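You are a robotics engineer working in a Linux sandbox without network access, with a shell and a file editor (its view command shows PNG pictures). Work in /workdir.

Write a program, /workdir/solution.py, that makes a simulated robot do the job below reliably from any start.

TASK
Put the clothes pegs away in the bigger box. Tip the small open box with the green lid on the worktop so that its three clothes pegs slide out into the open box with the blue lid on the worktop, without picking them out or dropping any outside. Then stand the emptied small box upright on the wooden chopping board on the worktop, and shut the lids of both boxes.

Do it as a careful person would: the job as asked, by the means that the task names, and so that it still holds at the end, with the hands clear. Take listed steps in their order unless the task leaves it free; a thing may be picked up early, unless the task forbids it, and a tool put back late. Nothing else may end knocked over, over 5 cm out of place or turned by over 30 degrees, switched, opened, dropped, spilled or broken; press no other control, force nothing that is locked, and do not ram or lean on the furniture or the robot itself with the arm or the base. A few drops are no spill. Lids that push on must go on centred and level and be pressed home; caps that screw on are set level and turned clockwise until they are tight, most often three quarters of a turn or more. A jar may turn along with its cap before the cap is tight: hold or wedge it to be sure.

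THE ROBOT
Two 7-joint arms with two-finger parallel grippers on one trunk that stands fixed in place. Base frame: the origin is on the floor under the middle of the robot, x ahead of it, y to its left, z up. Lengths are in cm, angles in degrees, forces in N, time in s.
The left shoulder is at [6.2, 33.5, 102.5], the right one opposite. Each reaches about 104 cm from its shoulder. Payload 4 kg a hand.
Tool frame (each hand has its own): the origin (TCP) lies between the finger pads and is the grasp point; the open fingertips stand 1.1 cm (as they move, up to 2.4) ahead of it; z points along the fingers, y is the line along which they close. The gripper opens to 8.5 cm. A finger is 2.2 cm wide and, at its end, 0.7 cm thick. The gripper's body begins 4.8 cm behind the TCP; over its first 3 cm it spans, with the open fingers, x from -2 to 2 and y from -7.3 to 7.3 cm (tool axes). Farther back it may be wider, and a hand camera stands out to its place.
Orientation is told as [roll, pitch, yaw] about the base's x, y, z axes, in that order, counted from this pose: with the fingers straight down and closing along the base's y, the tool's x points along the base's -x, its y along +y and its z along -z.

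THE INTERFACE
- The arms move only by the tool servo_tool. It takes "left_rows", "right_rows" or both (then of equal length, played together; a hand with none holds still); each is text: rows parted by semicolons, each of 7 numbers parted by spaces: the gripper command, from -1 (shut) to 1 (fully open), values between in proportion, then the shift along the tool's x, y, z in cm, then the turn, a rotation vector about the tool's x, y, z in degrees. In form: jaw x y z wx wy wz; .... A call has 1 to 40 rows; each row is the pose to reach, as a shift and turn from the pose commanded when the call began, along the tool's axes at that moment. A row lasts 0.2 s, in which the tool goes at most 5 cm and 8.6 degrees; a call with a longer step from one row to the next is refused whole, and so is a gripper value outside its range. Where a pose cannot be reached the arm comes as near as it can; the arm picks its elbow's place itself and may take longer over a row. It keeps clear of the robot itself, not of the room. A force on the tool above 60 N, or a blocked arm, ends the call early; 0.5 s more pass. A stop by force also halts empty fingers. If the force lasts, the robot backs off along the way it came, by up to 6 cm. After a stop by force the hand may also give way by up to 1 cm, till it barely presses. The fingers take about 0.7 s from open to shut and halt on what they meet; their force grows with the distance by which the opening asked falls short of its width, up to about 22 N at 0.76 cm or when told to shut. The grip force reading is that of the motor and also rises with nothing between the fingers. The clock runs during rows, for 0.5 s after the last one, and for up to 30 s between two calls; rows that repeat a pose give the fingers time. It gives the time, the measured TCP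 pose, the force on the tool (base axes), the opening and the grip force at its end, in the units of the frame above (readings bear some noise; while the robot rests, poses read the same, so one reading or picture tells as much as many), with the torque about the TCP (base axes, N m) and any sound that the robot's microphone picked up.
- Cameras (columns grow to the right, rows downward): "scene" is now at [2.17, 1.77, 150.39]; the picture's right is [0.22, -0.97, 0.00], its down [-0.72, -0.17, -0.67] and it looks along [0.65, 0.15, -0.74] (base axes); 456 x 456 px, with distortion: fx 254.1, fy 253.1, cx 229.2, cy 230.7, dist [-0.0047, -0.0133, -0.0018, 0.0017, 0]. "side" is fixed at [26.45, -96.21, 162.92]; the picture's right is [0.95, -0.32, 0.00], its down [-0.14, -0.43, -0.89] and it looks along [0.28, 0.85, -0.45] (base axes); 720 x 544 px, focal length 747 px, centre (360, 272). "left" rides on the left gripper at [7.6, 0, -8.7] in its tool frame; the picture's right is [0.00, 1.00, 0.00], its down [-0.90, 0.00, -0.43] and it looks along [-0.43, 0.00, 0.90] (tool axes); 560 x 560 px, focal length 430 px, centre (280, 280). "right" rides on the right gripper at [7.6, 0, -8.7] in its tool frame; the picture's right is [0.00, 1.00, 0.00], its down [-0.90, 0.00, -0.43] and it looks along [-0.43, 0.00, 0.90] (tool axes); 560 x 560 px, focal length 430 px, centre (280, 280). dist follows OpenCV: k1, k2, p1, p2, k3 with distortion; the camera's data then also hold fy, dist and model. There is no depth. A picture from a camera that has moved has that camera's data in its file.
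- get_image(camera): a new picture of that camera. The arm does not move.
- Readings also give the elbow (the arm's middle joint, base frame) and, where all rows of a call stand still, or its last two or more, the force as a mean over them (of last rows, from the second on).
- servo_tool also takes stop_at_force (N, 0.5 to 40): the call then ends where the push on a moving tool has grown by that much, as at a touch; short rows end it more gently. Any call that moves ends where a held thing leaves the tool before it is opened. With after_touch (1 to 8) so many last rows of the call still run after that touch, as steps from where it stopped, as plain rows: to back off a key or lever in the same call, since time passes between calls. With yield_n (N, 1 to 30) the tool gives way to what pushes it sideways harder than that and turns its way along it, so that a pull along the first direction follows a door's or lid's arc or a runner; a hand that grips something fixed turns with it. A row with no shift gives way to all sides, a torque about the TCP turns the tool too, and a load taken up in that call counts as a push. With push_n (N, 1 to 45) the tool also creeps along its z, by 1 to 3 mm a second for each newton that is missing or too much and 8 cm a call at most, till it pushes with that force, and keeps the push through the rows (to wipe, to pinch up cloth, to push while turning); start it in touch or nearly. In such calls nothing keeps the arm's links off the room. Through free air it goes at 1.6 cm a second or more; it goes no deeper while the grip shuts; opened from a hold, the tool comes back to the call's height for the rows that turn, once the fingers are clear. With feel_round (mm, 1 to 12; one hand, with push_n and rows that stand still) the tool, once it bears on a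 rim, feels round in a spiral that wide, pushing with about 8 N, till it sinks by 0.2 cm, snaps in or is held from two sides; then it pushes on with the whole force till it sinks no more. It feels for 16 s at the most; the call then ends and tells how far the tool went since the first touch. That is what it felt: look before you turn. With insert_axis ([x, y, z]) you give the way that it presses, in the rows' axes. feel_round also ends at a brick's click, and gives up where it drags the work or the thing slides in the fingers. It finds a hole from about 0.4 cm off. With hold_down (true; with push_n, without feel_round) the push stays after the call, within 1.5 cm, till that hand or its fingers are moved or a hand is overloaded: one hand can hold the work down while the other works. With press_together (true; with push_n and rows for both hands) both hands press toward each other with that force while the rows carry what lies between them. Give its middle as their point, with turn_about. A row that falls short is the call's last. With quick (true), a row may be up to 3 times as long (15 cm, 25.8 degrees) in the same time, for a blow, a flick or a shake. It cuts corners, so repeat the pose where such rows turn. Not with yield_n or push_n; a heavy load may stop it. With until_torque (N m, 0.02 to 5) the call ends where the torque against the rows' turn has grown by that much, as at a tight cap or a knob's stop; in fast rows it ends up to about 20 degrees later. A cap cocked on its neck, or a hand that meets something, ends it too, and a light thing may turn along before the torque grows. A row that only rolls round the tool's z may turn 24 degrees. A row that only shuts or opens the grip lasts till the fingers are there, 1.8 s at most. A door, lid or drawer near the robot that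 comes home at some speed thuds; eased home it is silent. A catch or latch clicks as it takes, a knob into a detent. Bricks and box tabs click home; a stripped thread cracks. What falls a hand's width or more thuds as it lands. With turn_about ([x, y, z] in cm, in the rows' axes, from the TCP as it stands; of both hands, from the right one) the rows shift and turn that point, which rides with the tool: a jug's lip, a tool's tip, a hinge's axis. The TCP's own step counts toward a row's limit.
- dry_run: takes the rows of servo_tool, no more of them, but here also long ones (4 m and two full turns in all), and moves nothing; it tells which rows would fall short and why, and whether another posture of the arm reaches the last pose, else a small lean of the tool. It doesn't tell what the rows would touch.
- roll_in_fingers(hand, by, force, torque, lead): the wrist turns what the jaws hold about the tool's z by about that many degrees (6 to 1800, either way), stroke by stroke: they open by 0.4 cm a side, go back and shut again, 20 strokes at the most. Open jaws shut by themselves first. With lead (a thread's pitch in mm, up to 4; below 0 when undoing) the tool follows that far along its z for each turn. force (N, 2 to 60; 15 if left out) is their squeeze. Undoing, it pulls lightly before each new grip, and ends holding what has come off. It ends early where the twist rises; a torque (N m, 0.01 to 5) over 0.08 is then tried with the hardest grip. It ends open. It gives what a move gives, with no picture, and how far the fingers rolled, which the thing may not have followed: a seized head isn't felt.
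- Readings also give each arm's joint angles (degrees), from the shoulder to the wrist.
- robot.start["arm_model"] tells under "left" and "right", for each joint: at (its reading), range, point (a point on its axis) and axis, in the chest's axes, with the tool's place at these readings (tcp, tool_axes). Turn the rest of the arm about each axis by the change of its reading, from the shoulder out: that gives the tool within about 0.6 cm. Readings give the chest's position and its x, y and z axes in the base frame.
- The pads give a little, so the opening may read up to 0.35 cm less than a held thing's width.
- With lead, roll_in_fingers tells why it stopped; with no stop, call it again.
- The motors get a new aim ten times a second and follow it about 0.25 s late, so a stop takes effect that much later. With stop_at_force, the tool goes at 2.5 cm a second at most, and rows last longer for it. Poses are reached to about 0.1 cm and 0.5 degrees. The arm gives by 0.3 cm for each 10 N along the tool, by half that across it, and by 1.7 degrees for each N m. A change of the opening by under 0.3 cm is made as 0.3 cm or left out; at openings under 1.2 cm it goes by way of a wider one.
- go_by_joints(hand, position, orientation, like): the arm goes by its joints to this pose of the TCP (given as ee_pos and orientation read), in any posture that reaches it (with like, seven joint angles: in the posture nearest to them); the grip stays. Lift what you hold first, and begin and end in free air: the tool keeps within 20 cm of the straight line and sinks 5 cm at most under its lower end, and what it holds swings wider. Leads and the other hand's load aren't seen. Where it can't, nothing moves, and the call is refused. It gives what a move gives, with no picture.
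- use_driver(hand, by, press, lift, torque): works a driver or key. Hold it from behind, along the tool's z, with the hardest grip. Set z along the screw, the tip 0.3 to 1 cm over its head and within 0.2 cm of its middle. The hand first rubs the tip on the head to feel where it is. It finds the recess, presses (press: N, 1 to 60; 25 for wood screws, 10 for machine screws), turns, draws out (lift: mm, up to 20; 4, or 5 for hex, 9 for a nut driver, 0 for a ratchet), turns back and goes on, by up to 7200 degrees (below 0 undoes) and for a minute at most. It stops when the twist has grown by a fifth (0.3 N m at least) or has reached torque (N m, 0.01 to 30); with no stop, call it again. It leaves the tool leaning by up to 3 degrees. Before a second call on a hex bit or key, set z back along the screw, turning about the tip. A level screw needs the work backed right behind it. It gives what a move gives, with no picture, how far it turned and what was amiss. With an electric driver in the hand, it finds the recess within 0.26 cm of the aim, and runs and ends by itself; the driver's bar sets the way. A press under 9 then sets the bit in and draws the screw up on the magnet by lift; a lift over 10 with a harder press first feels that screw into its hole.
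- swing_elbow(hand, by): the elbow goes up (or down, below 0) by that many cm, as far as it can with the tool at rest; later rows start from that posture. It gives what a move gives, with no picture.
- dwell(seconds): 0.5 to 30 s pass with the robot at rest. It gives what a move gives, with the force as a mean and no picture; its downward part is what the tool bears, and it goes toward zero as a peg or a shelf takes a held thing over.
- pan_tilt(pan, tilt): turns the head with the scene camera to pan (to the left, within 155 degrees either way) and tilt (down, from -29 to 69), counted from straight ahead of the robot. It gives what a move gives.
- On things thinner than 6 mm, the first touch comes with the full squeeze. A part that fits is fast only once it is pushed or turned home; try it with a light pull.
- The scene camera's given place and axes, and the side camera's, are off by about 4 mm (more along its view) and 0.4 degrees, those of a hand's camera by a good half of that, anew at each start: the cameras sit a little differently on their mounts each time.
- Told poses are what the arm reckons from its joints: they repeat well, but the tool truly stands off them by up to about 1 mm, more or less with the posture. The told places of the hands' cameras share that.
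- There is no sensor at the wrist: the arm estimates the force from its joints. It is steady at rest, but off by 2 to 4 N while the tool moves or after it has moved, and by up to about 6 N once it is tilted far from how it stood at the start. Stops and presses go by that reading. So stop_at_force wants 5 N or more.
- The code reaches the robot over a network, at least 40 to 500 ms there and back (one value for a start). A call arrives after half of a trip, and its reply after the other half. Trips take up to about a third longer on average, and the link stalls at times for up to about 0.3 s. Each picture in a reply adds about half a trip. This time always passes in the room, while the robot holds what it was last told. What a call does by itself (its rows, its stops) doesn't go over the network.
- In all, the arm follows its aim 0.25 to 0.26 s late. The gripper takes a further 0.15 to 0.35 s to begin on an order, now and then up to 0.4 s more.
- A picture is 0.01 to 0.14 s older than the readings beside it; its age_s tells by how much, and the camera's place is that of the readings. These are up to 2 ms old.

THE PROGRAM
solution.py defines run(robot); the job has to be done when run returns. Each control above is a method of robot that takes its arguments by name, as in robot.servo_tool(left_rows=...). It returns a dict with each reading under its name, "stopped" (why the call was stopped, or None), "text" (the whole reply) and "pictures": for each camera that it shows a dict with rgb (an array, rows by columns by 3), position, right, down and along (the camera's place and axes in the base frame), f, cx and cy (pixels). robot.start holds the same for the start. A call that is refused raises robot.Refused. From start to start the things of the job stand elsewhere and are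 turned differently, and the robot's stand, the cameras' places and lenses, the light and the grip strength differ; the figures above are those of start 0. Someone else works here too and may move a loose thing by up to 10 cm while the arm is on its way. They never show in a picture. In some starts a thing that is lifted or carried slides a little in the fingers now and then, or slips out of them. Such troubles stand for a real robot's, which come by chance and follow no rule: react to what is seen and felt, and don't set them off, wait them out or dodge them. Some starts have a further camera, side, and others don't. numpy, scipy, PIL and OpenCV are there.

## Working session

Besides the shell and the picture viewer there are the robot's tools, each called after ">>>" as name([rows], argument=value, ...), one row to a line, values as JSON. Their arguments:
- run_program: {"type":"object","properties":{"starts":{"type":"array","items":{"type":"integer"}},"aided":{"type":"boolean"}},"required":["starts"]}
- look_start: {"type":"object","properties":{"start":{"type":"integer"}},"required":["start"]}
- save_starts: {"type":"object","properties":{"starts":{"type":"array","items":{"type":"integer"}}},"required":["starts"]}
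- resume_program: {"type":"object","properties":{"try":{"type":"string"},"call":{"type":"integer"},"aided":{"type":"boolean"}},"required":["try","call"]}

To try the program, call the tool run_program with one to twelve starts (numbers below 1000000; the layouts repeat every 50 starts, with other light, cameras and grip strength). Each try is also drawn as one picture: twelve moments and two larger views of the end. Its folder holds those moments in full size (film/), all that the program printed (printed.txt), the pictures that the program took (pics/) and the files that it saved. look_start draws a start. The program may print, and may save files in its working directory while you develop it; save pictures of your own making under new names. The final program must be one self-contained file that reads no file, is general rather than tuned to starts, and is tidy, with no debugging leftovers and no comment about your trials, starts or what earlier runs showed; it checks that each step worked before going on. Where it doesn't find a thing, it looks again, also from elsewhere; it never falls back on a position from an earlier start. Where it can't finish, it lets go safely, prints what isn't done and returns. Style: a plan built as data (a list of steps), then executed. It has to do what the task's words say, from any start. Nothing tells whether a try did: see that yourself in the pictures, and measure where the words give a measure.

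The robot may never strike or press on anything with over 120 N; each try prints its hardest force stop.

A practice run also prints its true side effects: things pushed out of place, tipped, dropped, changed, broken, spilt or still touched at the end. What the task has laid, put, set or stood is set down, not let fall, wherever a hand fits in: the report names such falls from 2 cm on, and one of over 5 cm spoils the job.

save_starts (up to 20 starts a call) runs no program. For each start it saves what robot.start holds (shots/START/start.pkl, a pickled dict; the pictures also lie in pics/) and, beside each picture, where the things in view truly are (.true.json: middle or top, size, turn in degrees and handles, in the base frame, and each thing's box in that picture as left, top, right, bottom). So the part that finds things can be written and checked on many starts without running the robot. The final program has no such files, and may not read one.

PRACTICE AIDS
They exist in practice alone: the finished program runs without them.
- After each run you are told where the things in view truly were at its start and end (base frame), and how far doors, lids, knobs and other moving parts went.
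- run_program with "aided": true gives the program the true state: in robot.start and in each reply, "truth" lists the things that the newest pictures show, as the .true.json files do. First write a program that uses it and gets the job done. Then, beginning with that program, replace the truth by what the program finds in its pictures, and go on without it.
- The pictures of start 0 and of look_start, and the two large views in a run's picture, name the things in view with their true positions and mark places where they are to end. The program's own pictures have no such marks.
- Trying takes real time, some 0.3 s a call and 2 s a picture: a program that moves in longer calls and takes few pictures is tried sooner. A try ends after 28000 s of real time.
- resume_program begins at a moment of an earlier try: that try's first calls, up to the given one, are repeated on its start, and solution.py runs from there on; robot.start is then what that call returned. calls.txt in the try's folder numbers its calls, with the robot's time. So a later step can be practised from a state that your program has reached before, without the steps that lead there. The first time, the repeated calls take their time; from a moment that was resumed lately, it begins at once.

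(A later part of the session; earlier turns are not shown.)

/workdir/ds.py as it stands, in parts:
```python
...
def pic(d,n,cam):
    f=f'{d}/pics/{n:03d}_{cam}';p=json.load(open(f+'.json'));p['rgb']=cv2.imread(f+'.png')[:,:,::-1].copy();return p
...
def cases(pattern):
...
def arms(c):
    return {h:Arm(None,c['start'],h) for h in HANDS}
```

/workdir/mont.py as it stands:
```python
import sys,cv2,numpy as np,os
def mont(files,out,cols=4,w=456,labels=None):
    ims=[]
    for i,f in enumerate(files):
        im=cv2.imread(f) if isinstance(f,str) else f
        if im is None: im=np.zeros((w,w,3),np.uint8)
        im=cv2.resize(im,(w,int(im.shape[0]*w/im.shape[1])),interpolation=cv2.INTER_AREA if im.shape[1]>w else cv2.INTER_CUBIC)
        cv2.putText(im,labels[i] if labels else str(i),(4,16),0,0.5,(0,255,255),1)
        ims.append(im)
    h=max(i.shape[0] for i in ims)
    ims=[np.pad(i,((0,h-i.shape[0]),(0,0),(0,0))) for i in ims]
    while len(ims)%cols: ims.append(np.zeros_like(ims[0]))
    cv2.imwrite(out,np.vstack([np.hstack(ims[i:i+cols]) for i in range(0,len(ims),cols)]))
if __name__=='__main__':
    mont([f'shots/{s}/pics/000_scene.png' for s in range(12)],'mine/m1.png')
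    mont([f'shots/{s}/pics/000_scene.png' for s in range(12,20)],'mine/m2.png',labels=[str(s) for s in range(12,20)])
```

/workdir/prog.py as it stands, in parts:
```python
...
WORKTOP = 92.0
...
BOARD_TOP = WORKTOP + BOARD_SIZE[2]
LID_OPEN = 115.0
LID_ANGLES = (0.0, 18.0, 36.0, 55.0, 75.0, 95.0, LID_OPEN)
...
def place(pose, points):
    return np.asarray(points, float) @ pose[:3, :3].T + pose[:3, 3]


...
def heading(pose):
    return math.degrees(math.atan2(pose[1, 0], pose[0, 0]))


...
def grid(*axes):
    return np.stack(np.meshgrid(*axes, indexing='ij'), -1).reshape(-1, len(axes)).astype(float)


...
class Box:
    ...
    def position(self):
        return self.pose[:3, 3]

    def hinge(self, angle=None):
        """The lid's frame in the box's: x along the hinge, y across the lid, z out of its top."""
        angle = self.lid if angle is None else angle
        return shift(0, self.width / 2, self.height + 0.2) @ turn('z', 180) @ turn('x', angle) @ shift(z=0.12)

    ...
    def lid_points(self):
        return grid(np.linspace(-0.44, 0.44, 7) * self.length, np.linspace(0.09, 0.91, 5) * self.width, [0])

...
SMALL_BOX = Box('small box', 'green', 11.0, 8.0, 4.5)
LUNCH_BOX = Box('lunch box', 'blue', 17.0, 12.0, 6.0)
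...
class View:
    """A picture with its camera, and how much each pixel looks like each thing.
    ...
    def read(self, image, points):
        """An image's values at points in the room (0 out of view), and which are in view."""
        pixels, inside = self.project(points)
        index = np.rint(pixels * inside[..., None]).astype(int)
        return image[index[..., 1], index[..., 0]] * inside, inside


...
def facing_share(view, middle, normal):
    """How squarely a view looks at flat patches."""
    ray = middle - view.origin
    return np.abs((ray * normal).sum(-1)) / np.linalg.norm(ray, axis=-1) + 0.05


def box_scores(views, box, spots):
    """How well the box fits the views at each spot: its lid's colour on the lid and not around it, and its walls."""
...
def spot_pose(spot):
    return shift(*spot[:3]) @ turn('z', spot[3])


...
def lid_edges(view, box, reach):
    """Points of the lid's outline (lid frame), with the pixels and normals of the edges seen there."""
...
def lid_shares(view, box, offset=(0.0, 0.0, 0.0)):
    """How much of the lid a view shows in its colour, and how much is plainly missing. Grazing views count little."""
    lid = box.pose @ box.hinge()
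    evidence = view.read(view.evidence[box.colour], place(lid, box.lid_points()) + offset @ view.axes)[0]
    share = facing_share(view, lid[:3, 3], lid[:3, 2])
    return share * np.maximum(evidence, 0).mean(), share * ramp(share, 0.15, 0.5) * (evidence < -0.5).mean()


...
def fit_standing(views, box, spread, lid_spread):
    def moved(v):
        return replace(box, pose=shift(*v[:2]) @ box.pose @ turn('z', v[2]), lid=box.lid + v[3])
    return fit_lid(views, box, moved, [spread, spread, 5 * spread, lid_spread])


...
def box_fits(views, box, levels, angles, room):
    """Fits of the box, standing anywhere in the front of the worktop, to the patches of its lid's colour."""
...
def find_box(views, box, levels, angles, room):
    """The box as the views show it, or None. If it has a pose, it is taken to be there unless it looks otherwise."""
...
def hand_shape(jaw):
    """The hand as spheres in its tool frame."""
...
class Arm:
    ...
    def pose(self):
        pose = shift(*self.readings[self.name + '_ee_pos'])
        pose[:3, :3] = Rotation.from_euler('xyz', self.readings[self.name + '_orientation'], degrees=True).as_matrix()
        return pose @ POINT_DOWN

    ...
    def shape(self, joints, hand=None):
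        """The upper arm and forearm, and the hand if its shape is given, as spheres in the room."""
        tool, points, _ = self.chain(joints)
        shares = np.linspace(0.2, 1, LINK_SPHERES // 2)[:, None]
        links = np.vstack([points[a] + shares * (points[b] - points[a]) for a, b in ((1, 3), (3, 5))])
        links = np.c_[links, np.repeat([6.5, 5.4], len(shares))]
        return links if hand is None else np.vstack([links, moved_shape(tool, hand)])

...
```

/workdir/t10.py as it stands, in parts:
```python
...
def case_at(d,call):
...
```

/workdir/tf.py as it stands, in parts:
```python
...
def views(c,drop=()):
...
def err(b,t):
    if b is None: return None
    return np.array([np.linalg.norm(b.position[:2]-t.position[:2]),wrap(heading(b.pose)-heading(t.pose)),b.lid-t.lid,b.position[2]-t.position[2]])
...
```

```bash
cd /workdir; python3 summ.py 029; grep -v " pic " runs/029_start117/log.txt | cut -c1-220
```

```text
029_start103 move/rim:r c0.0 y180 p90 | grip/box:r c10.1 y0 p23 | lunch box c9.9 (1, 40, 22, 1.6) | [75]thud, thud | board c0.6 | reach/green lid:l c1.5 y-12 p61 | reach/green lid:l c0.0 y-15 p76 | [155]click | reach/blue lid:r c0.6 y15 p50 | [185]click | 
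   ??[194] locate True small [44. 41.1 93.3] 45.4 lid -0.5 ERR [0.7 0.5] -0.6 lid -0.5 tilt 0 1.4s
   maxerr [0.7 0.5 1.  1.3]
029_start105 move/rim:r c0.0 y-180 p90 | grip/box:r c4.9 y0 p23 | lunch box c6.0 (1, 70, 12, 2.6) | [71]thud | board c0.6 | reach/green lid:r c0.9 y22 p40 | reach/green lid:l c0.0 y-30 p76 | [142]click | reach/blue lid:r c0.0 y75 p76 | [168]click maxerr [0.3 0.2 1.1 1.8]
029_start114 grip/box:r c5.8 y0 p23 | lunch box c5.9 (1, -60, 4, 1.2) | board c0.3 | reach/green lid:l c1.2 y-6 p52 | reach/green lid:l c0.0 y-15 p62 | [108]click | reach/blue lid:r c3.1 y-60 p62 | [135]click maxerr [0.5 0.4 1.9 3.1]
029_start115 grip/box:l c4.6 y-0 p23 | lunch box c4.6 (1, -30, 4, 2.6) | [43]thud | board c0.6 | reach/green lid:r c0.4 y37 p18 | reach/green lid:l c0.1 y-60 p62 | [126]click | reach/blue lid:l c4.9 y-45 p32 | [154]click maxerr [0.2 0.4 1.2 1.2]
029_start116 grip/box:l c4.5 y0 p23 | lunch box c4.4 (1, 10, 12, 2.9) | board c0.6 | 
   !![65] SETBACK no arm can reach the green lid
   | grip/box:l c0.0 y46 p23 | board c0.3 | reach/green lid:r c0.4 y21 p18 | reach/green lid:l c0.1 y-45 p62 | [140]click | reach/blue lid:l c0.1 y-75 p62 | [166]click maxerr [0.5 0.3 0.6 1.5]
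029_start117 grip/box:r c9.9 y-0 p23 | 
   !![33] SETBACK the lunch box is no longer where it was
   | grip/box:l c8.3 y-0 p23 | lunch box c8.3 (1, 0, 12, 1.4) | [66]MOVED | 
   ??[66] locate False lunch [86.7 49.9 92. ] -54.1 lid 115.0 ERR [47.2 82.6] -160.1 lid -0.0 tilt 1 0.4s
   | 
   !![68] SETBACK the lunch box is no longer where it was
   | 
   !![70] SETBACK there is no room to put the small box down
   | 
   !![72] SETBACK there is no room to put the small box down
   | 
   !![74] SETBACK there is no room to put the small box down
   | 
   !![76] SETBACK there is no room to put the small box down
   | 
   !![78] SETBACK there is no room to put the small box down
   | 
   !![80] SETBACK there is no room to put the small box down
   | 
   !![82] SETBACK there is no room to put the small box down
   maxerr [ 47.2  82.6 160.1   0.8]
029_start118 move/rim:l c0.0 y180 p90 | grip/box:r c6.0 y-0 p23 | lunch box c6.3 (1, 40, 22, 3.0) | [77]thud | [79]ELBOW | board c0.3 | reach/green lid:l c1.2 y-6 p52 | reach/green lid:l c0.0 y-15 p62 | [155]click | reach/blue lid:l c0.6 y-0 p50 | [184]click maxerr [0.5 0.4 0.6 1.9]
029_start119 move/rim:r c3.2 y-90 p90 | grip/box:l c3.8 y30 p23 | [55]grip[-0.8 -0.1 -1.2][2.1 3.4 0.1] | lunch box c3.7 (-1, 0, 4, 2.9) | [73]thud | board c0.9 | reach/green lid:r c0.6 y74 p27 | reach/green lid:l c0.0 y-30 p62 | [142]click | reach/blue lid:r c0.0 y60 p62 | [167]click maxerr [0.4 0.5 0.5 3.6]
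029_start120 grip/box:r c9.9 y0 p23 | lunch box c9.8 (1, -40, 4, 2.5) | [44]thud | board c0.3 | reach/green lid:l c1.2 y-6 p52 | reach/green lid:l c0.0 y-30 p62 | [108]click | reach/blue lid:r c0.6 y15 p50 | [134]click maxerr [0.3 0.3 0.7 1.8]
029_start121 grip/box:l c5.7 y0 p23 | lunch box c5.6 (1, 0, 12, 1.2) | board c0.9 | reach/green lid:r c0.4 y52 p18 | reach/green lid:l c0.0 y-60 p62 | [111]MOVED | 
   !![112] SETBACK the small box is no longer where it was
   | reach/green lid:l c0.0 y-60 p62 | [127]click | reach/blue lid:r c7.0 y0 p40 | [155]click maxerr [0.3 0.5 0.8 1.6]
029_start123 grip/box:r c5.4 y-0 p23 | lunch box c6.7 (1, 30, 22, 2.7) | [53]thud | [54]ELBOW | reach/green lid:l c1.2 y-6 p52 | reach/green lid:l c0.0 y-30 p62 | [131]click | reach/blue lid:r c0.0 y-15 p62 | 
   ??[154] locate True lunch [ 63.8 -17.7 92. ] 26.8 lid 109.5 ERR [-0.3 0.8] -0.2 lid -5.5 tilt 0 1.1s
   | [161]click maxerr [0.4 0.8 1.  5.5]
029_start124 move/rim:r c1.5 y-179 p90 | grip/box:l c6.9 y29 p23 | lunch box c7.0 (-1, -90, 12, 1.8) | [78]thud | board c1.2 | reach/green lid:l c1.2 y-9 p52 | reach/green lid:l c0.0 y-60 p62 | [150]click | reach/blue lid:r c0.0 y30 p62 | 
   ??[165] locate True lunch [ 56.7 -30.5 92. ] 81.9 lid 107.2 ERR [-1.6 0.2] -0.1 lid -7.8 tilt 0 1.2s
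   | 
   ??[169] locate True lunch [ 57.6 -30.1 92. ] 82.1 lid 112.1 ERR [-0.7 0.6] 0.1 lid -2.9 tilt 0 1.0s
   | [176]click | 
   ??[184] locate True small [51.2 35.9 93.3] 135.4 lid 0.7 ERR [1.5 0.2] 0.4 lid 0.7 tilt 0 1.2s
   maxerr [1.6 0.6 0.9 7.8]
[  0    0.0] STEP find the boxes and the board
[  1    2.2]    joints r [ 31.2 -23.2 123.5] [ 57.8  -8.4  43.7  79.1  -9.3 105.8 130.8] dq 2 
[  2    4.2]    joints r [ 34.  -24.9 124.8] [ 30.4  -8.5  38.   83.4 -25.8 101.4 115.3] dq 1 
[  3    6.2]    joints r [ 38.4 -29.2 128.2] [  3.1  -8.7  32.1  87.5 -41.9  96.5  99.5] dq 0 
[  4    8.1]    joints r [ 42.  -38.  133.1] [-24.9  -8.5  25.7  91.4 -58.2  92.1  83.9] dq 1 
[  5   10.3]    joints l [ 38.5  18.8 124.1] [  6.3   5.9   0.4  67.9 -20.9 106.5 123.9] dq 1 
[  6   12.4]    joints l [ 40.5  26.9 127.3] [-10.2  -0.9  14.7  79.6 -41.4 101.7 104.9] dq 15 
[  7   15.1]    joints l [ 42.   38.  133.1] [-53.5  -7.    2.7  91.  -62.2  96.5  86.4] dq 3 
[ 10   15.1]   board [52.4 46.8] -9 ([51.6, 46.8], 170.0) edge 33.5
[ 15   20.7]    joints l [ 42.   22.4 121.7] [-29.2   2.  -23.3  80.4 -27.5  91.8  42.4] dq 8 
[ 16   23.7]    joints l [ 41.2   6.3 119.9] [ 10.4  10.4 -33.5  70.2   6.2  87.3  -1.3] dq 1 
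[ 17   26.6]    joints l [ 30.3 -16.9 126.5] [ 44.4  19.1 -49.4  59.5  40.5  83.1 -45.3] dq 1 
[ 21   29.9]    joints l [ 41.1   4.8 120. ] [ 20.9   9.9 -25.   70.3   7.9  86.1  -2.4] dq 0 
[ 22   32.8]    joints l [ 42.8  21.3 121.6] [-10.7   0.8  -8.2  80.7 -25.3  88.9  40.8] dq 8 
[ 23   35.8]    joints l [ 42.  38. 133.] [-25.5  -8.5  25.4  91.5 -58.4  92.2  84.2] dq 0 
[ 23   35.8]   locate True lunch [ 39.4 -32.7  92. ] 105.7 lid 115.8 ERR [-0.1  0. ] -0.3 lid 0.8 tilt 1 0.8s
[ 23   35.8]   locate True small [47.2  5.  92. ] -0.0 lid 114.8 ERR [0.2 0. ] -0.0 lid -0.2 tilt 0 0.2s
[ 23   35.8] STEP take the small box
[ 24   63.2]    joints r [ 53.1 -24.6 126.7] [  5.2  -6.4  21.1 101.3 -57.   56.4  86.5] dq 2 
[ 25   65.8]    joints r [ 53.4  -7.2 121.2] [ 35.6  -4.4  16.3 111.1 -55.3  20.4  89.5] dq 3 
[ 26   68.3]    joints r [ 43.2   7.7 119.4] [ 53.7  -1.8  -0.4 120.6 -52.3 -15.3  90.5] dq 17 
[ 27   70.7]    joints r [ 43.8  10.6 111.9] [ 60.7  14.5 -11.5 118.  -73.4 -47.7  64. ] dq 1 
[ 28   73.0]    joints r [ 38.8   5.  102.1] [ 66.2  30.5 -23.7 115.6 -94.3 -79.2  37.3] dq 1 
[ 28   73.0]   way grip the small box right c9.9 yaw -0 pitch 23 0.1s
[ 29   73.8]    servo r 1 j1.0 [ 38.7   5.1 102.1] err [-0.1  0.1 -0. ] F [-0.9  2.5  1.8] w 8.53 [ 66.3  30.6 -23.7 115.3 -94.4 -79.3  37.4] dq 0  
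[ 32   73.8]   locate True small [47.2  5.  92. ] -0.0 lid 115.1 ERR [ 0.2 -0. ] -0.0 lid 0.1 tilt 0 0.5s
[ 33   76.4]    servo r 5 j1.0 [ 38.8   5.  109.2] err [ 0.  -0.   0.1] F [-0.5  1.6  2. ] w 8.53 [ 64.6  22.5 -25.  110.2 -99.2 -79.5  50.4] dq 0  
[ 33   76.4] SETBACK the lunch box is no longer where it was
[ 33   76.4] STEP take the small box
[ 34   90.1]    joints r [ 53.5  -4.8 114.1] [ 37.6   6.4 -12.7 113.8 -96.3 -36.7  62.4] dq 4 
[ 35   93.1]    joints r [ 56.5 -20.1 125.6] [ 17.4 -10.3   7.1 117.4 -88.9   7.5  69.3] dq 5 
[ 36   95.9]    joints r [ 53.7 -27.2 128.6] [  1.9  -9.8  19.8 107.8 -66.9  48.3  73.7] dq 2 
[ 37   98.7]    joints r [ 38.9 -37.6 124.2] [-16.2  -9.2  30.5  98.1 -45.4  90.2  78.5] dq 1 
[ 38  100.1]    joints r [ 42.  -38.  133.1] [-25.1  -8.7  25.6  91.4 -58.1  91.9  83.8] dq 1 
[ 39  102.1]    joints l [ 49.1  22.2 138.7] [-10.7 -10.7  12.6 101.4 -78.7  68.2  63.7] dq 0 
[ 40  104.1]    joints l [ 48.3   8.3 139. ] [  3.3 -13.1  -1.  111.4 -99.2  44.1  43.2] dq 1 
[ 41  107.0]    joints l [ 55.2   7.9 127.4] [  6.2  -6.4 -18.6 111.9 -94.4   2.2  49.7] dq 6 
[ 42  109.9]    joints l [ 55.1  10.2 124.1] [ 15.5   0.3 -31.5 112.3 -88.6 -41.6  55.6] dq 5 
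[ 43  112.8]    joints l [ 49.   12.3 129.2] [ 29.2   6.6 -39.1 113.1 -83.  -84.3  61. ] dq 1 
[ 44  115.2]    joints l [ 38.7   4.9 102.1] [ 46.1  27.4 -46.1 132.3 -90.7 -86.4  28.2] dq 4 
[ 44  115.2]   way grip the small box left c8.3 yaw -0 pitch 23 0.2s
[ 45  115.9]    servo l 1 j1.0 [ 38.7   5.  102.1] err [ 0. -0.  0.] F [ 2.  -1.3 -1.3] w 8.53 [ 45.4  26.7 -46.4 132.4 -90.6 -85.4  29.1] dq 1  
[ 48  115.9]   locate True small [47.2  5.  92. ] 0.0 lid 115.3 ERR [ 0.2 -0. ] 0.0 lid 0.3 tilt 0 0.3s
[ 49  118.4]    servo l 5 j1.0 [38.7  5.  95.3] err [-0.1  0.   0. ] F [ 1.5 -3.1 -1.6] w 8.53 [ 51.5  40.3 -41.1 136.  -85.2 -91.5  13.6] dq 1  
[ 52  118.4]   locate True small [47.2  5.  92. ] -0.1 lid 115.1 ERR [ 0.2 -0. ] -0.1 lid 0.1 tilt 0 0.3s
[ 53  123.0]    servo l 16 j1.0 [43.9  5.  94.1] err [0.1 0.1 0. ] F [-0.5 -0.5 -1.1] w 8.53 [ 43.7  41.5 -37.9 133.9 -75.7 -87.1  17.5] dq 1 {'stop_at_force': 12} 
[ 54  124.7]    servo l 3 j-1.0 [43.9  5.  94.1] err [-0.  0.  0.] F [-0.4 -0.8 -1.2] w 7.99 [ 43.7  41.5 -37.9 134.  -75.7 -87.2  17.3] dq 0  
[ 55  124.7]   grip [ 0.2 -0.  -0.1] [ 0.1 -0.2 -0. ] [ 0.2  0.  -0.1] pegs [[47.1, 7.0, 92.9], [47.1, 5.0, 92.9], [47.1, 3.0, 92.9]]
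[ 55  124.7] STEP tip the pegs into the lunch box
[ 56  124.7]   grip [0. 0. 0.] [ 0.  -0.1 -0. ] [0.2 0.  0. ] pegs [[47.1, 7.0, 92.9], [47.1, 5.0, 92.9], [47.1, 3.0, 92.9]]
[ 57  128.4]    servo l 6 j-1.0 [ 47.6   7.9 103.2] err [-0.1  0.   0. ] F [-1.7 -1.8 -4.1] w 7.99 [ 29.6  23.3 -41.5 131.4 -77.5 -72.3  36. ] dq 0  
[ 58  130.2]    servo l 6 j-1.0 [ 57.8  17.5 103.1] err [-0. -0.  0.] F [-1.6 -1.9 -2.5] w 7.99 [  6.   21.2 -34.4 132.1 -52.9 -53.5  34.3] dq 0  
[ 59  132.1]    servo l 6 j-1.0 [ 66.   29.7 103.1] err [-0.   0.1 -0. ] F [ 0.8  0.  -4.8] w 7.99 [-18.4  24.4 -31.4 125.9 -24.1 -38.4  26.9] dq 0  
[ 60  133.8]    servo l 6 j-1.0 [ 74.2  41.7 103. ] err [ 0.  -0.1 -0.1] F [-1.6  1.3  0. ] w 7.99 [-37.   34.3 -35.4 109.8  -4.3 -24.9  24.1] dq 1  
[ 61  136.3]    servo l 6 j-1.0 [ 82.5  53.7 103.2] err [ 0.1 -0.1  0.1] F [-0.4  1.  -2.4] w 7.99 [-46.4  47.9 -41.5  85.8   8.8  -7.8  24.4] dq 1  
[ 62  137.8]    servo l 1 j-1.0 [ 82.4  54.  100.9] err [ 0.   0.1 -0.1] F [ 2.1  0.3 -1.5] w 7.99 [-46.7  50.2 -41.5  86.9   9.9 -10.4  25. ] dq 0  
[ 62  137.8]   carry reach over the lunch box c8.3 (1, 0, 12, 1.4) 0.9s
[ 63  138.6]    servo l 1 j-1.0 [ 82.3  53.8 101. ] err [-0.1 -0.  -0. ] F [ 0.4  0.4 -2. ] w 7.99 [-47.   50.2 -41.8  87.5  10.  -11.2  24.9] dq 0  
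[ 66  138.6]   locate False lunch [86.7 49.9 92. ] -54.1 lid 115.0 ERR [47.2 82.6] -160.1 lid -0.0 tilt 1 0.4s
[ 67  138.6]   grip [-0. -0. -0.] [0.1 0.2 0. ] [ 0.1 -0.1  0. ] pegs [[85.5, 56.0, 99.8], [85.5, 54.0, 99.8], [85.5, 52.0, 99.8]]
[ 68  140.3]    servo l 1 j-1.0 [ 82.4  53.8 101. ] err [ 0.  -0.1 -0. ] F [ 0.   0.  -2.3] w 7.99 [-46.9  50.3 -41.7  87.3  10.  -11.1  24.9] dq 0  
[ 68  140.3] SETBACK the lunch box is no longer where it was
[ 68  140.3] STEP tip the pegs into the lunch box
[ 69  140.3]   grip [0.  0.  0.1] [ 0.1 -0.   0. ] [0.1 0.  0. ] pegs [[85.6, 56.0, 99.8], [85.6, 54.0, 99.8], [85.6, 52.0, 99.8]]
[ 70  140.3]   grip [0.  0.  0.1] [ 0.1 -0.1  0. ] [ 0.  -0.1  0. ] pegs [[85.6, 56.0, 99.8], [85.6, 54.0, 99.8], [85.6, 52.0, 99.8]]
[ 70  140.3] SETBACK there is no room to put the small box down
[ 70  140.3] STEP tip the pegs into the lunch box
[ 71  140.3]   grip [0.  0.  0.1] [ 0.1 -0.1  0. ] [ 0.  -0.1  0. ] pegs [[85.6, 56.0, 99.8], [85.6, 54.0, 99.8], [85.6, 52.0, 99.8]]
[ 72  140.3]   grip [0.  0.  0.1] [ 0.1 -0.1  0. ] [ 0.  -0.1  0. ] pegs [[85.6, 56.0, 99.8], [85.6, 54.0, 99.8], [85.6, 52.0, 99.8]]
[ 72  140.3] SETBACK there is no room to put the small box down
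[ 72  140.3] STEP tip the pegs into the lunch box
[ 73  140.3]   grip [0.  0.  0.1] [-0.1  0.2 -0. ] [ 0.1 -0.1  0. ] pegs [[85.6, 56.0, 99.8], [85.6, 54.0, 99.8], [85.6, 52.0, 99.8]]
[ 74  140.3]   grip [0.  0.  0.1] [-0.   0.1 -0. ] [ 0.1 -0.1  0. ] pegs [[85.6, 56.0, 99.8], [85.6, 54.0, 99.8], [85.6, 52.0, 99.8]]
[ 74  140.3] SETBACK there is no room to put the small box down
[ 74  140.3] STEP tip the pegs into the lunch box
[ 75  140.3]   grip [0.  0.  0.1] [ 0.  -0.1 -0. ] [ 0.  -0.1  0. ] pegs [[85.6, 56.0, 99.8], [85.6, 54.0, 99.8], [85.6, 52.0, 99.8]]
[ 76  140.3]   grip [0.  0.  0.1] [ 0.  -0.1 -0. ] [ 0.  -0.1  0. ] pegs [[85.6, 56.0, 99.8], [85.6, 54.0, 99.8], [85.6, 52.0, 99.8]]
[ 76  140.3] SETBACK there is no room to put the small box down
[ 76  140.3] STEP tip the pegs into the lunch box
[ 77  140.3]   grip [0.  0.  0.1] [ 0.1 -0.1 -0. ] [ 0.  -0.1  0. ] pegs [[85.6, 56.0, 99.8], [85.6, 54.0, 99.8], [85.6, 52.0, 99.8]]
[ 78  140.3]   grip [0.  0.  0.1] [ 0.1 -0.1 -0. ] [ 0.  -0.1  0. ] pegs [[85.6, 56.0, 99.8], [85.6, 54.0, 99.8], [85.6, 52.0, 99.8]]
[ 78  140.3] SETBACK there is no room to put the small box down
[ 78  140.3] STEP tip the pegs into the lunch box
[ 79  140.3]   grip [0.  0.  0.1] [-0.1  0.1 -0. ] [ 0.1 -0.1  0. ] pegs [[85.6, 56.0, 99.8], [85.6, 54.0, 99.8], [85.6, 52.0, 99.8]]
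[ 80  140.3]   grip [0.  0.  0.1] [-0.  0. -0.] [ 0.1 -0.1  0. ] pegs [[85.6, 56.0, 99.8], [85.6, 54.0, 99.8], [85.6, 52.0, 99.8]]
[ 80  140.3] SETBACK there is no room to put the small box down
[ 80  140.3] STEP tip the pegs into the lunch box
[ 81  140.3]   grip [0.  0.  0.1] [-0. -0. -0.] [ 0.  -0.1  0. ] pegs [[85.6, 56.0, 99.8], [85.6, 54.0, 99.8], [85.6, 52.0, 99.8]]
[ 82  140.3]   grip [0.  0.  0.1] [ 0. -0. -0.] [ 0.  -0.1  0. ] pegs [[85.6, 56.0, 99.8], [85.6, 54.0, 99.8], [85.6, 52.0, 99.8]]
[ 82  140.3] SETBACK there is no room to put the small box down
[ 83  140.3]   grip [0.  0.  0.1] [ 0.  -0.1 -0. ] [ 0.  -0.1  0. ] pegs [[85.6, 56.0, 99.8], [85.6, 54.0, 99.8], [85.6, 52.0, 99.8]]
[ 83  140.3] END
```

View /workdir/runs/029_start117/film.png

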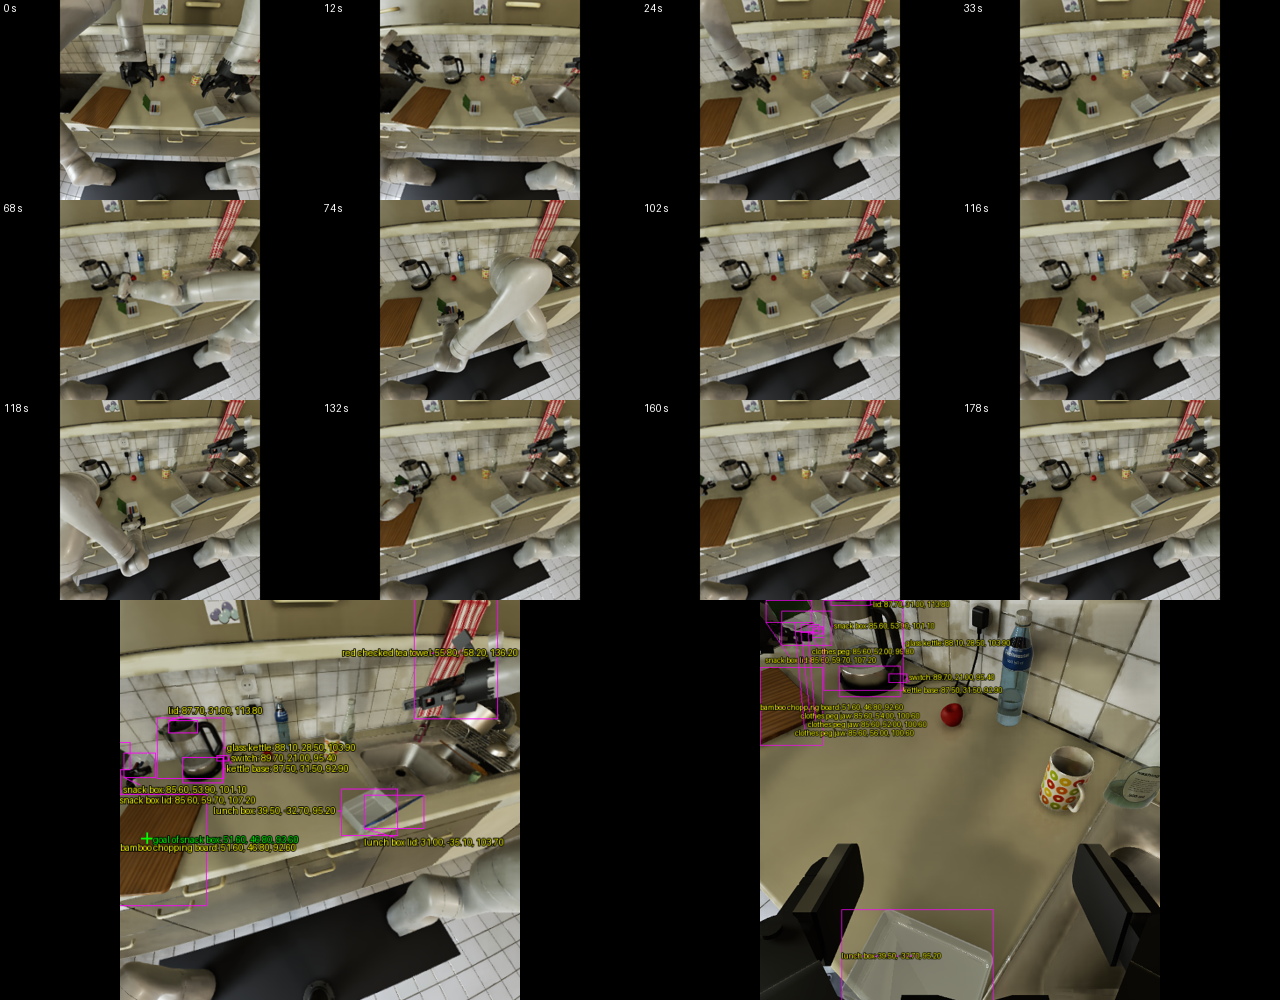

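```bash
cd /workdir; ls runs/029_start117/pics | grep png | tr '\n' ' '; cat t10.py
```

```text
000_left.png 000_right.png 000_scene.png 000_side.png 010_scene.png 011_right.png 012_left.png 014_scene.png 015_right.png 016_left.png 021_scene.png 022_right.png 023_left.png 037_scene.png 038_right.png 039_left.png 058_scene.png 059_right.png 060_left.png 062_scene.png 063_right.png 064_left.png 068_left.png 069_left.png 078_scene.png 079_right.png 080_left.png 081_left.png 083_left.png 084_left.png 085_left.png 086_left.png 088_left.png 089_left.png 090_left.png 091_left.png 093_left.png 094_left.png 095_left.png 096_left.png 098_left.png 099_left.png 100_left.png """t10.py RUNDIR call x y z yaw lid kind : the look that ends at this call"""
from tf import *
from mont import mont
def case_at(d,call):
    s=int(d.split('start')[-1]);st=pickle.load(open(f'/workdir/shots/{s%50}/start.pkl','rb'))
    q={h[0]:np.array(st[h+'_joint angles']) for h in HANDS};w={'l':8.5,'r':8.5};pics=[]
    names=sorted(glob.glob(d+'/pics/*.png'))
    names=[x.split('/')[-1][:-4].split('_') for x in names];names=[(int(a),b) for a,b in names if int(a)]
    for l in open(d+'/log.txt',errors='replace'):
        if int(l[1:4])>call: break
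        b=l[13:].strip()
        if b.startswith('joints') and 'REF' not in b: q[b[7]]=arr(re.findall(r'\[(.*?)\]',b)[1]);pics=[]
        elif b.startswith('servo') and 'REF' not in b:
            q[b[6]]=arr(re.findall(r'\[(.*?)\]',b)[3]);w[b[6]]=float(re.search(r' w (\S+)',b).group(1));pics=[]
        elif b.startswith('pic'):
            n,c=names[int(b.split()[1])-1];pics=[p for p in pics if p[1]!=c]+[(n,c)]
        elif b.startswith('board'): m=re.match(r'board \[(.*?)\] (\S+)',b);edge=Room(float(b.split()[-1]),spot_pose([*arr(m[1]),92,float(m[2])]))
    return dict(dir=d,start=st,q=q,w=w,pics=pics,edge=edge)
if __name__=='__main__':
  ims=[];lab=[]
  for call in map(int,sys.argv[2].split(',')):
    c=case_at('/workdir/runs/'+sys.argv[1],call);x,y,z,yaw,lid=map(float,sys.argv[3:8])
    t=replace({'s':SMALL_BOX,'l':LUNCH_BOX}[sys.argv[8]],pose=spot_pose([x,y,z,yaw]),lid=lid)
    V=views(c);f=fit_standing(V,t,0.4,4.0);print(call,err(f.box,t),round(f.support),round(f.shown,2),round(f.missing,2),'found',err(find_box(V,t,(WORKTOP,BOARD_TOP),LID_ANGLES,c['edge']),t))
    for v in V:
        g=fit_standing([v],t,0.4,1.0);print('     ',round(g.support),round(g.shown,2),round(g.missing,2),np.round(v.tint,2).tolist(),end='')
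        im=v.rgb[:,:,::-1].astype(np.uint8).copy();ev=v.evidence[t.colour]
        e=np.stack([127+127*ev]*3,-1).astype(np.uint8);e[v.hidden>0,0]=255
        c0,ins=v.project(t.position[None]+[0,0,6]);
        if not ins[0]: continue
        r=14*v.focal[0]/np.linalg.norm(v.origin-t.position);k=110/r;M=np.array([[k,0,110-k*c0[0,0]],[0,k,110-k*c0[0,1]]])
        o=t.lid_outline();px=v.project(place(t.pose@t.hinge(),np.c_[o,0*o[:,0]]))[0]*k+M[:,2]
        for x in (im,e):
            x=cv2.warpAffine(x,M,(220,220),flags=cv2.INTER_LINEAR);cv2.polylines(x,[np.int32(px)],True,(0,0,255),1);ims.append(x);lab.append(str(call))
    print()
  mont(ims,'mine/m.png',6,220,lab)
```

```bash
cd /workdir; python3 -c "
from mont import mont
d='runs/029_start117/pics/'
mont([d+n+'.png' for n in '037_scene 038_right 039_left 078_scene 079_right 080_left'.split()],'mine/m.png',cols=3,w=460)
"; cat tf.py | head -60
```

```text
from ds import *
import sys,time
np.set_printoptions(precision=1,suppress=True,linewidth=200)
def robot(c,A):
    return np.vstack([a.shape(c['q'][h[0]],hand_shape(min(1,c['w'][h[0]]/4.25-1))) for h,a in A.items()])
def views(c,drop=()):
    A=arms(c);R=robot(c,A);V=[]
    for n,cam in c['pics']:
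        if cam in drop: continue
        p0=pic(c['dir'],0,cam);v0=View(p0,R);off=None
        if cam in HANDS:
            o=finger_offsets(v0,A[cam].pose);off=float(np.median(o)) if o else None
        V.append(View(pic(c['dir'],n,cam),R,v0.tint,off))
    return V
def err(b,t):
    if b is None: return None
    return np.array([np.linalg.norm(b.position[:2]-t.position[:2]),wrap(heading(b.pose)-heading(t.pose)),b.lid-t.lid,b.position[2]-t.position[2]])
if __name__=='__main__':
  rng=np.random.default_rng(0);n=0;bad=0;T0=time.time()
  for c in cases(sys.argv[1]):
    t=c['truth']
    if len(sys.argv)>2 and not any(c['id'].endswith(x) for x in sys.argv[2:]): continue
    lids='shut' in c['step'] or 'check' in c['step'];angles=LID_ANGLES if lids else (LID_OPEN,)
    levels=(BOARD_TOP,WORKTOP) if t.colour=='green' and ('stand' in c['step'] or lids) else (WORKTOP,)
    out=[]
    for drop in ((),('side',)):
        V=views(c,drop)
        near=replace(t,pose=shift(*rng.normal(0,0.25,2))@t.pose@turn('z',rng.normal(0,1)))
        a=rng.uniform(0,6.3);r=rng.uniform(2.5,10);far=replace(t,pose=shift(r*np.cos(a),r*np.sin(a))@t.pose@turn('z',rng.normal(0,15)))
        for name,b in (('near',near),('far',far)):
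            e=err(find_box(V,b,levels,angles,c['edge']),t);n+=1
            lim=1 if name=='near' else 2
            if e is None or e[0]>0.7*lim or abs(e[1])>3*lim or abs(e[2])>4*lim or abs(e[3])>.5: out.append(f"{name}{'-' if drop else ''} {e}");bad+=1
    if out: print(c['id'],t.colour,'lid %.0f'%t.lid,*out,flush=True)
  print(n,bad,time.time()-T0)
```

View /workdir/mine/m.png

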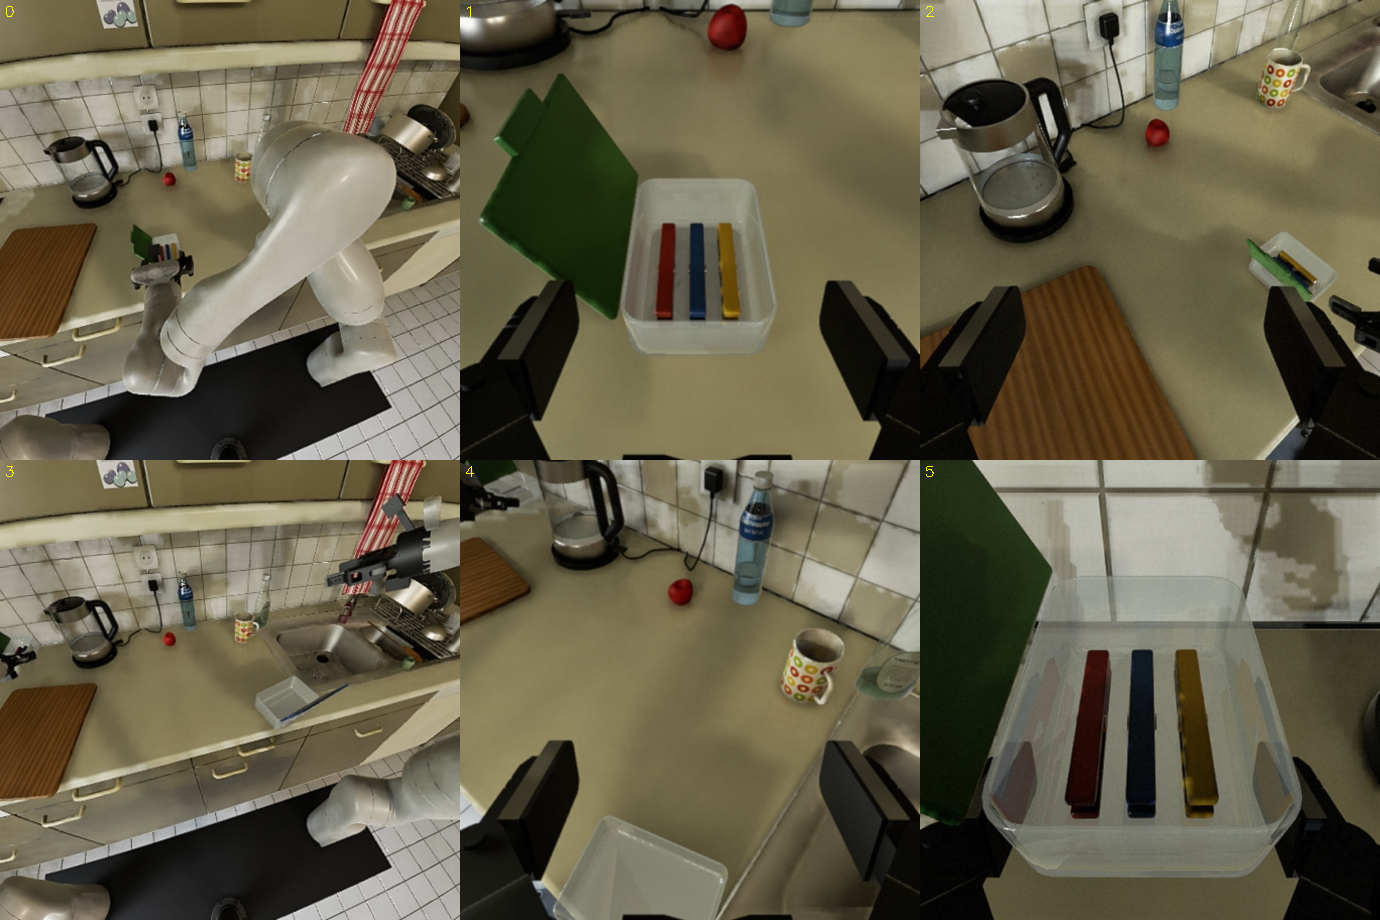

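```bash
cd /workdir; cat > t13.py <<'E'
"""t13.py RUNDIR calls x y z yaw lid kind : all candidate fits"""
from t10 import *
for call in map(int,sys.argv[2].split(',')):
    c=case_at('/workdir/runs/'+sys.argv[1],call);x,y,z,yaw,lid=map(float,sys.argv[3:8])
    t=replace({'s':SMALL_BOX,'l':LUNCH_BOX}[sys.argv[8]],pose=spot_pose([x,y,z,yaw]),lid=lid)
    V=views(c);ang=LID_ANGLES if len(sys.argv)>9 else (LID_OPEN,)
    lv=(WORKTOP,BOARD_TOP) if t.colour=='green' else (WORKTOP,)
    for f in box_fits(V,t,lv,ang,c['edge'])+[fit_standing(V,t,0.4,0.4 if len(ang)==1 else 4.0)]:
        spot=np.array([[*f.box.position,heading(f.box.pose)]])
        print(call,spot[0],round(f.box.lid,1),'sup',round(f.support),'shown',round(f.shown,2),'miss',round(f.missing,2),'score',box_scores(V,f.box,spot).round(2).tolist(),f.sound,[np.round(lid_shares(v,f.box),2).tolist() for v in V],[len(lid_edges(v,f.box,0.4)[0]) for v in V])
    print('  found',err(find_box(V,t,lv,ang,c['edge']),t))
E
python3 t13.py 029_start117 32,48,52,66 39.4 -32.7 92 105.7 115.8 l
```

```text
32 [ 88.9  46.2  92.  -90.6] 115.0 sup 46 shown 0.63 miss 0.0 score [0.31] True [[0.43, 0.0], [0.0, 0.0], [0.19, 0.03]] [35, 0, 39]
32 [ 39.4 -32.7  92.  105.7] 115.8 sup 0 shown 0.06 miss 0.0 score [0.02] False [[0.06, 0.0], [0.0, 0.0], [0.0, 0.0]] [0, 0, 0]
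  found [ 93.1 163.7  -0.8   0. ]
48 [ 39.5 -32.6  92.  105.9] 116.2 sup 48 shown 0.08 miss 0.0 score [0.08] True [[0.03, 0.0], [0.0, 0.0], [0.0, 0.0]] [47, 0, 0]
  found [ 0.1  1.6 -0.3  0. ]
52 [ 39.5 -32.6  92.  106.2] 116.1 sup 49 shown 0.07 miss 0.0 score [0.07] True [[0.03, 0.0], [0.0, 0.0], [0.0, 0.0]] [54, 0, 0]
  found [ 0.1  0.5 -0.2  0. ]
66 [ 86.8  51.1  92.  -53.2] 115.0 sup 19 shown 0.86 miss 0.11 score [0.55] True [[0.45, 0.0], [0.15, 0.11], [0.25, 0.0]] [21, 14, 20]
66 [ 39.5 -32.6  92.  105.9] 116.1 sup 45 shown 0.08 miss 0.0 score [0.09] True [[0.03, 0.0], [0.0, 0.0], [0.0, 0.0]] [55, 0, 0]
  found [ 0.1  0.6 -0.3  0. ]
```

```bash
cd /workdir; cat > t14.py <<'E'
"""t14.py RUNDIR call colour : colour maps"""
from t10 import *
ims=[]
for call in map(int,sys.argv[2].split(',')):
  c=case_at('/workdir/runs/'+sys.argv[1],call);V=views(c)
  for v in V:
    im=v.rgb[:,:,::-1].astype(np.uint8).copy();m=v.colour[sys.argv[3]]
    im=(im*(1-m[...,None])+m[...,None]*np.array([255,0,255])).astype(np.uint8);ims.append(im);print(np.round(v.tint,2).tolist())
mont(ims,'mine/m.png',3,400)
E
python3 t14.py 029_start117 32 blue
```

```text
[0.07999999821186066, -0.3400000035762787]
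[0.07000000029802322, -0.3400000035762787]
[0.05999999865889549, -0.33000001311302185]
```

View /workdir/mine/m.png

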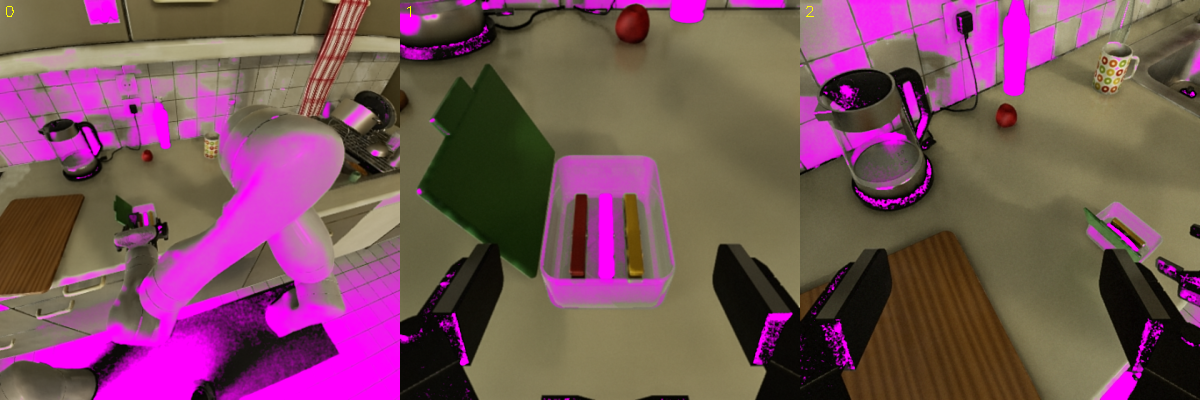

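```bash
cd /workdir; cat ds.py; ls runs | wc -l; ls shots | wc -l; ls runs | cut -c1-3 | uniq -c | tr '\n' ' '
```

```text
"""Cases for the box finder, read from the logs of aided runs."""
import re,glob,json,pickle,cv2,numpy as np
import prog
from prog import *
def pic(d,n,cam):
    f=f'{d}/pics/{n:03d}_{cam}';p=json.load(open(f+'.json'));p['rgb']=cv2.imread(f+'.png')[:,:,::-1].copy();return p
def arr(s): return np.array(s.split(),float)
def cases(pattern):
    for d in sorted(glob.glob(f'/workdir/runs/{pattern}')):
        s=int(d.split('start')[-1]);st=pickle.load(open(f'/workdir/shots/{s%50}/start.pkl','rb'))
        q={h[0]:np.array(st[h+'_joint angles']) for h in HANDS};w={'l':8.5,'r':8.5};pics=[];known={};edge=None;held=False;step=''
        names=sorted(glob.glob(d+'/pics/*.png'))
        names=[x.split('/')[-1][:-4].split('_') for x in names];names=[(int(a),b) for a,b in names if int(a)]
        for l in open(d+'/log.txt',errors='replace'):
            b=l[13:].strip()
            if b.startswith('STEP'): step=b[5:]
            if b.startswith('joints') and 'REF' not in b: q[b[7]]=arr(re.findall(r'\[(.*?)\]',b)[1]);pics=[]
            elif b.startswith('servo') and 'REF' not in b:
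                q[b[6]]=arr(re.findall(r'\[(.*?)\]',b)[3]);w[b[6]]=float(re.search(r' w (\S+)',b).group(1));pics=[]
            elif b.startswith('pic'):
                n,c=names[int(b.split()[1])-1];pics=[p for p in pics if p[1]!=c]+[(n,c)]
            elif b.startswith('board'): m=re.match(r'board \[(.*?)\] (\S+)',b);edge=Room(float(b.split()[-1]),spot_pose([*arr(m[1]),92,float(m[2])]))
            elif b.startswith('locate'):
                m=re.search(r'locate (\w+) (\w+) \[(.*?)\] (\S+) lid (\S+) ERR \[(.*?)\] (\S+) lid (\S+) tilt (\S+)',b)
                if not m or not pics or m[9]!='0' and float(m[9])>5: continue
                p=arr(m[3]);kind={'small':SMALL_BOX,'lunch':LUNCH_BOX}[m[2]]
                t=replace(kind,pose=spot_pose([*(p[:2]-arr(m[6])),p[2],float(m[4])-float(m[7])]),lid=float(m[5])-float(m[8].replace('None','0')))
                yield dict(dir=d,id=f"{d.split('/')[-1]}:{l[1:4].strip()}",start=st,q=dict(q),w=dict(w),pics=list(pics),truth=t,kind=kind,edge=edge,step=step,old=(p,float(m[4]),float(m[5])))
def arms(c):
    return {h:Arm(None,c['start'],h) for h in HANDS}
108
40
      1 003       1 004       1 005       1 006       1 007       1 008       1 009       1 010       4 011       1 012       6 013       6 014       8 015       8 016       1 017       8 018       1 019       1 020       1 021       8 022       8 023      12 024      12 025       1 026       1 027       1 028      12 029 
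```

```bash
cd /workdir; cat > t15.py <<'E'
from ds import *
import pickle
np.set_printoptions(precision=2,suppress=True,linewidth=200)
R0=np.zeros((1,4))
def rel(p,tint):
    log=np.log(cv2.GaussianBlur(p['rgb'].astype(np.float32),(0,0),0.8)+6)
    return log[...,0]-log[...,1]-tint[0],log[...,2]-log[...,1]-tint[1],log.mean(-1)
out=[];last=None
for c in cases('02[2-59]*'):
    t=c['truth']
    if t.colour!='blue' or t.position[1]>30: continue
    A=arms(c);R=np.vstack([a.shape(c['q'][h[0]],hand_shape(min(1,c['w'][h[0]]/4.25-1))) for h,a in A.items()])
    for n,cam in c['pics']:
        tint=View(pic(c['dir'],0,cam),R0).tint;p=pic(c['dir'],n,cam);v=View(p,R,tint)
        lid=t.pose@t.hinge();pts=place(lid,t.lid_points());fs=facing_share(v,lid[:3,3],lid[:3,2])
        red,blue,light=rel(p,tint);ev,ins=v.read(v.colour['blue'],pts);hid=v.read(v.hidden,pts)[0]
        ok=ins&(hid<0.5)&(v.read(v.colour['green'],pts)[0]<0.3)
        if ok.sum()<12 or fs<0.3: continue
        x=v.read(blue-red,pts)[0][ok]
        wall=grid([c['edge'].edge+69],np.arange(10,60,2),np.arange(96,125,2));w,wi=v.read(blue-red,wall);wi&=(v.read(v.hidden,wall)[0]<0.5)&(v.read(light,wall)[0]>4)
        out.append((c['id'],cam,t.lid,tint[1]-tint[0],*np.percentile(x,[25,50,75]),np.percentile(w[wi],85) if wi.sum()>50 else np.nan,np.median(v.read(light,pts)[0][ok])))
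pickle.dump(out,open('/tmp/t15.pkl','wb'))
a=np.array([o[2:] for o in out]);print(len(a))
print('tint',np.percentile(a[:,1],[0,10,50,90,100]))
for k in (2,3,4): print('lid',np.percentile(a[:,k],[0,1,3,10,25,50,90]))
print('wall',np.nanpercentile(a[:,5],[0,10,50,90,99,100]))
for i in np.argsort(a[:,3])[:25]: print(out[i][0],out[i][1],a[i])
E
python3 t15.py
```

```text
674
tint [-0.47 -0.35 -0.23 -0.09  0.08]
lid [-0.58  0.09  0.18  0.31  0.8   1.02  1.26]
lid [0.11 0.17 0.22 0.46 0.89 1.1  1.31]
lid [0.16 0.24 0.33 0.63 0.95 1.13 1.34]
wall [-0.2   0.08  0.15  0.24  0.29  0.31]
029_start115:31 left [115.    -0.13   0.1    0.11   0.18    nan   5.09]
029_start115:36 left [115.    -0.13   0.09   0.11   0.95    nan   5.11]
024_start122:31 left [115.    -0.14  -0.58   0.12   0.16   0.08   4.45]
029_start118:74 right [115.    -0.09   0.09   0.12   0.63   0.13   4.99]
029_start124:66 left [115.    -0.03  -0.14   0.14   0.19    nan   5.11]
029_start118:68 right [115.    -0.09   0.1    0.15   0.17    nan   5.23]
025_start103:35 right [115.    -0.33   0.03   0.16   0.21   0.2    4.68]
029_start115:41 left [115.    -0.13   0.09   0.17   0.98    nan   4.65]
025_start109:30 left [115.    -0.22   0.14   0.18   0.86    nan   3.77]
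022_start32:38 right [115.    -0.17   0.14   0.19   0.24   0.12   4.77]
029_start116:36 left [115.    -0.16   0.08   0.19   0.24   0.13   4.82]
029_start116:31 left [115.    -0.16   0.18   0.2    0.37    nan   4.89]
029_start103:72 right [115.    -0.33  -0.01   0.2    0.38   0.17   4.45]
029_start116:36 right [115.    -0.17   0.18   0.2    0.21   0.12   4.82]
029_start115:41 right [115.    -0.13   0.17   0.2    0.25   0.14   4.75]
029_start103:60 right [115.    -0.33   0.09   0.21   0.22   0.2    4.53]
029_start103:67 right [115.    -0.33   0.18   0.21   0.31    nan   4.55]
029_start118:61 right [115.    -0.09   0.17   0.21   0.42   0.12   4.79]
022_start22:33 left [115.    -0.37   0.19   0.22   0.83   0.16   4.58]
029_start115:36 right [115.    -0.13   0.2    0.22   1.14   0.14   3.92]
029_start116:41 left [115.    -0.16   0.16   0.22   0.34   0.17   4.41]
029_start105:64 right [115.    -0.26   0.2    0.23   0.3     nan   4.68]
029_start124:71 left [115.    -0.03   0.18   0.23   0.25    nan   4.75]
025_start105:54 right [115.    -0.26   0.21   0.24   0.3     nan   4.72]
029_start105:59 right [115.    -0.26   0.21   0.24   0.3     nan   4.72]
```

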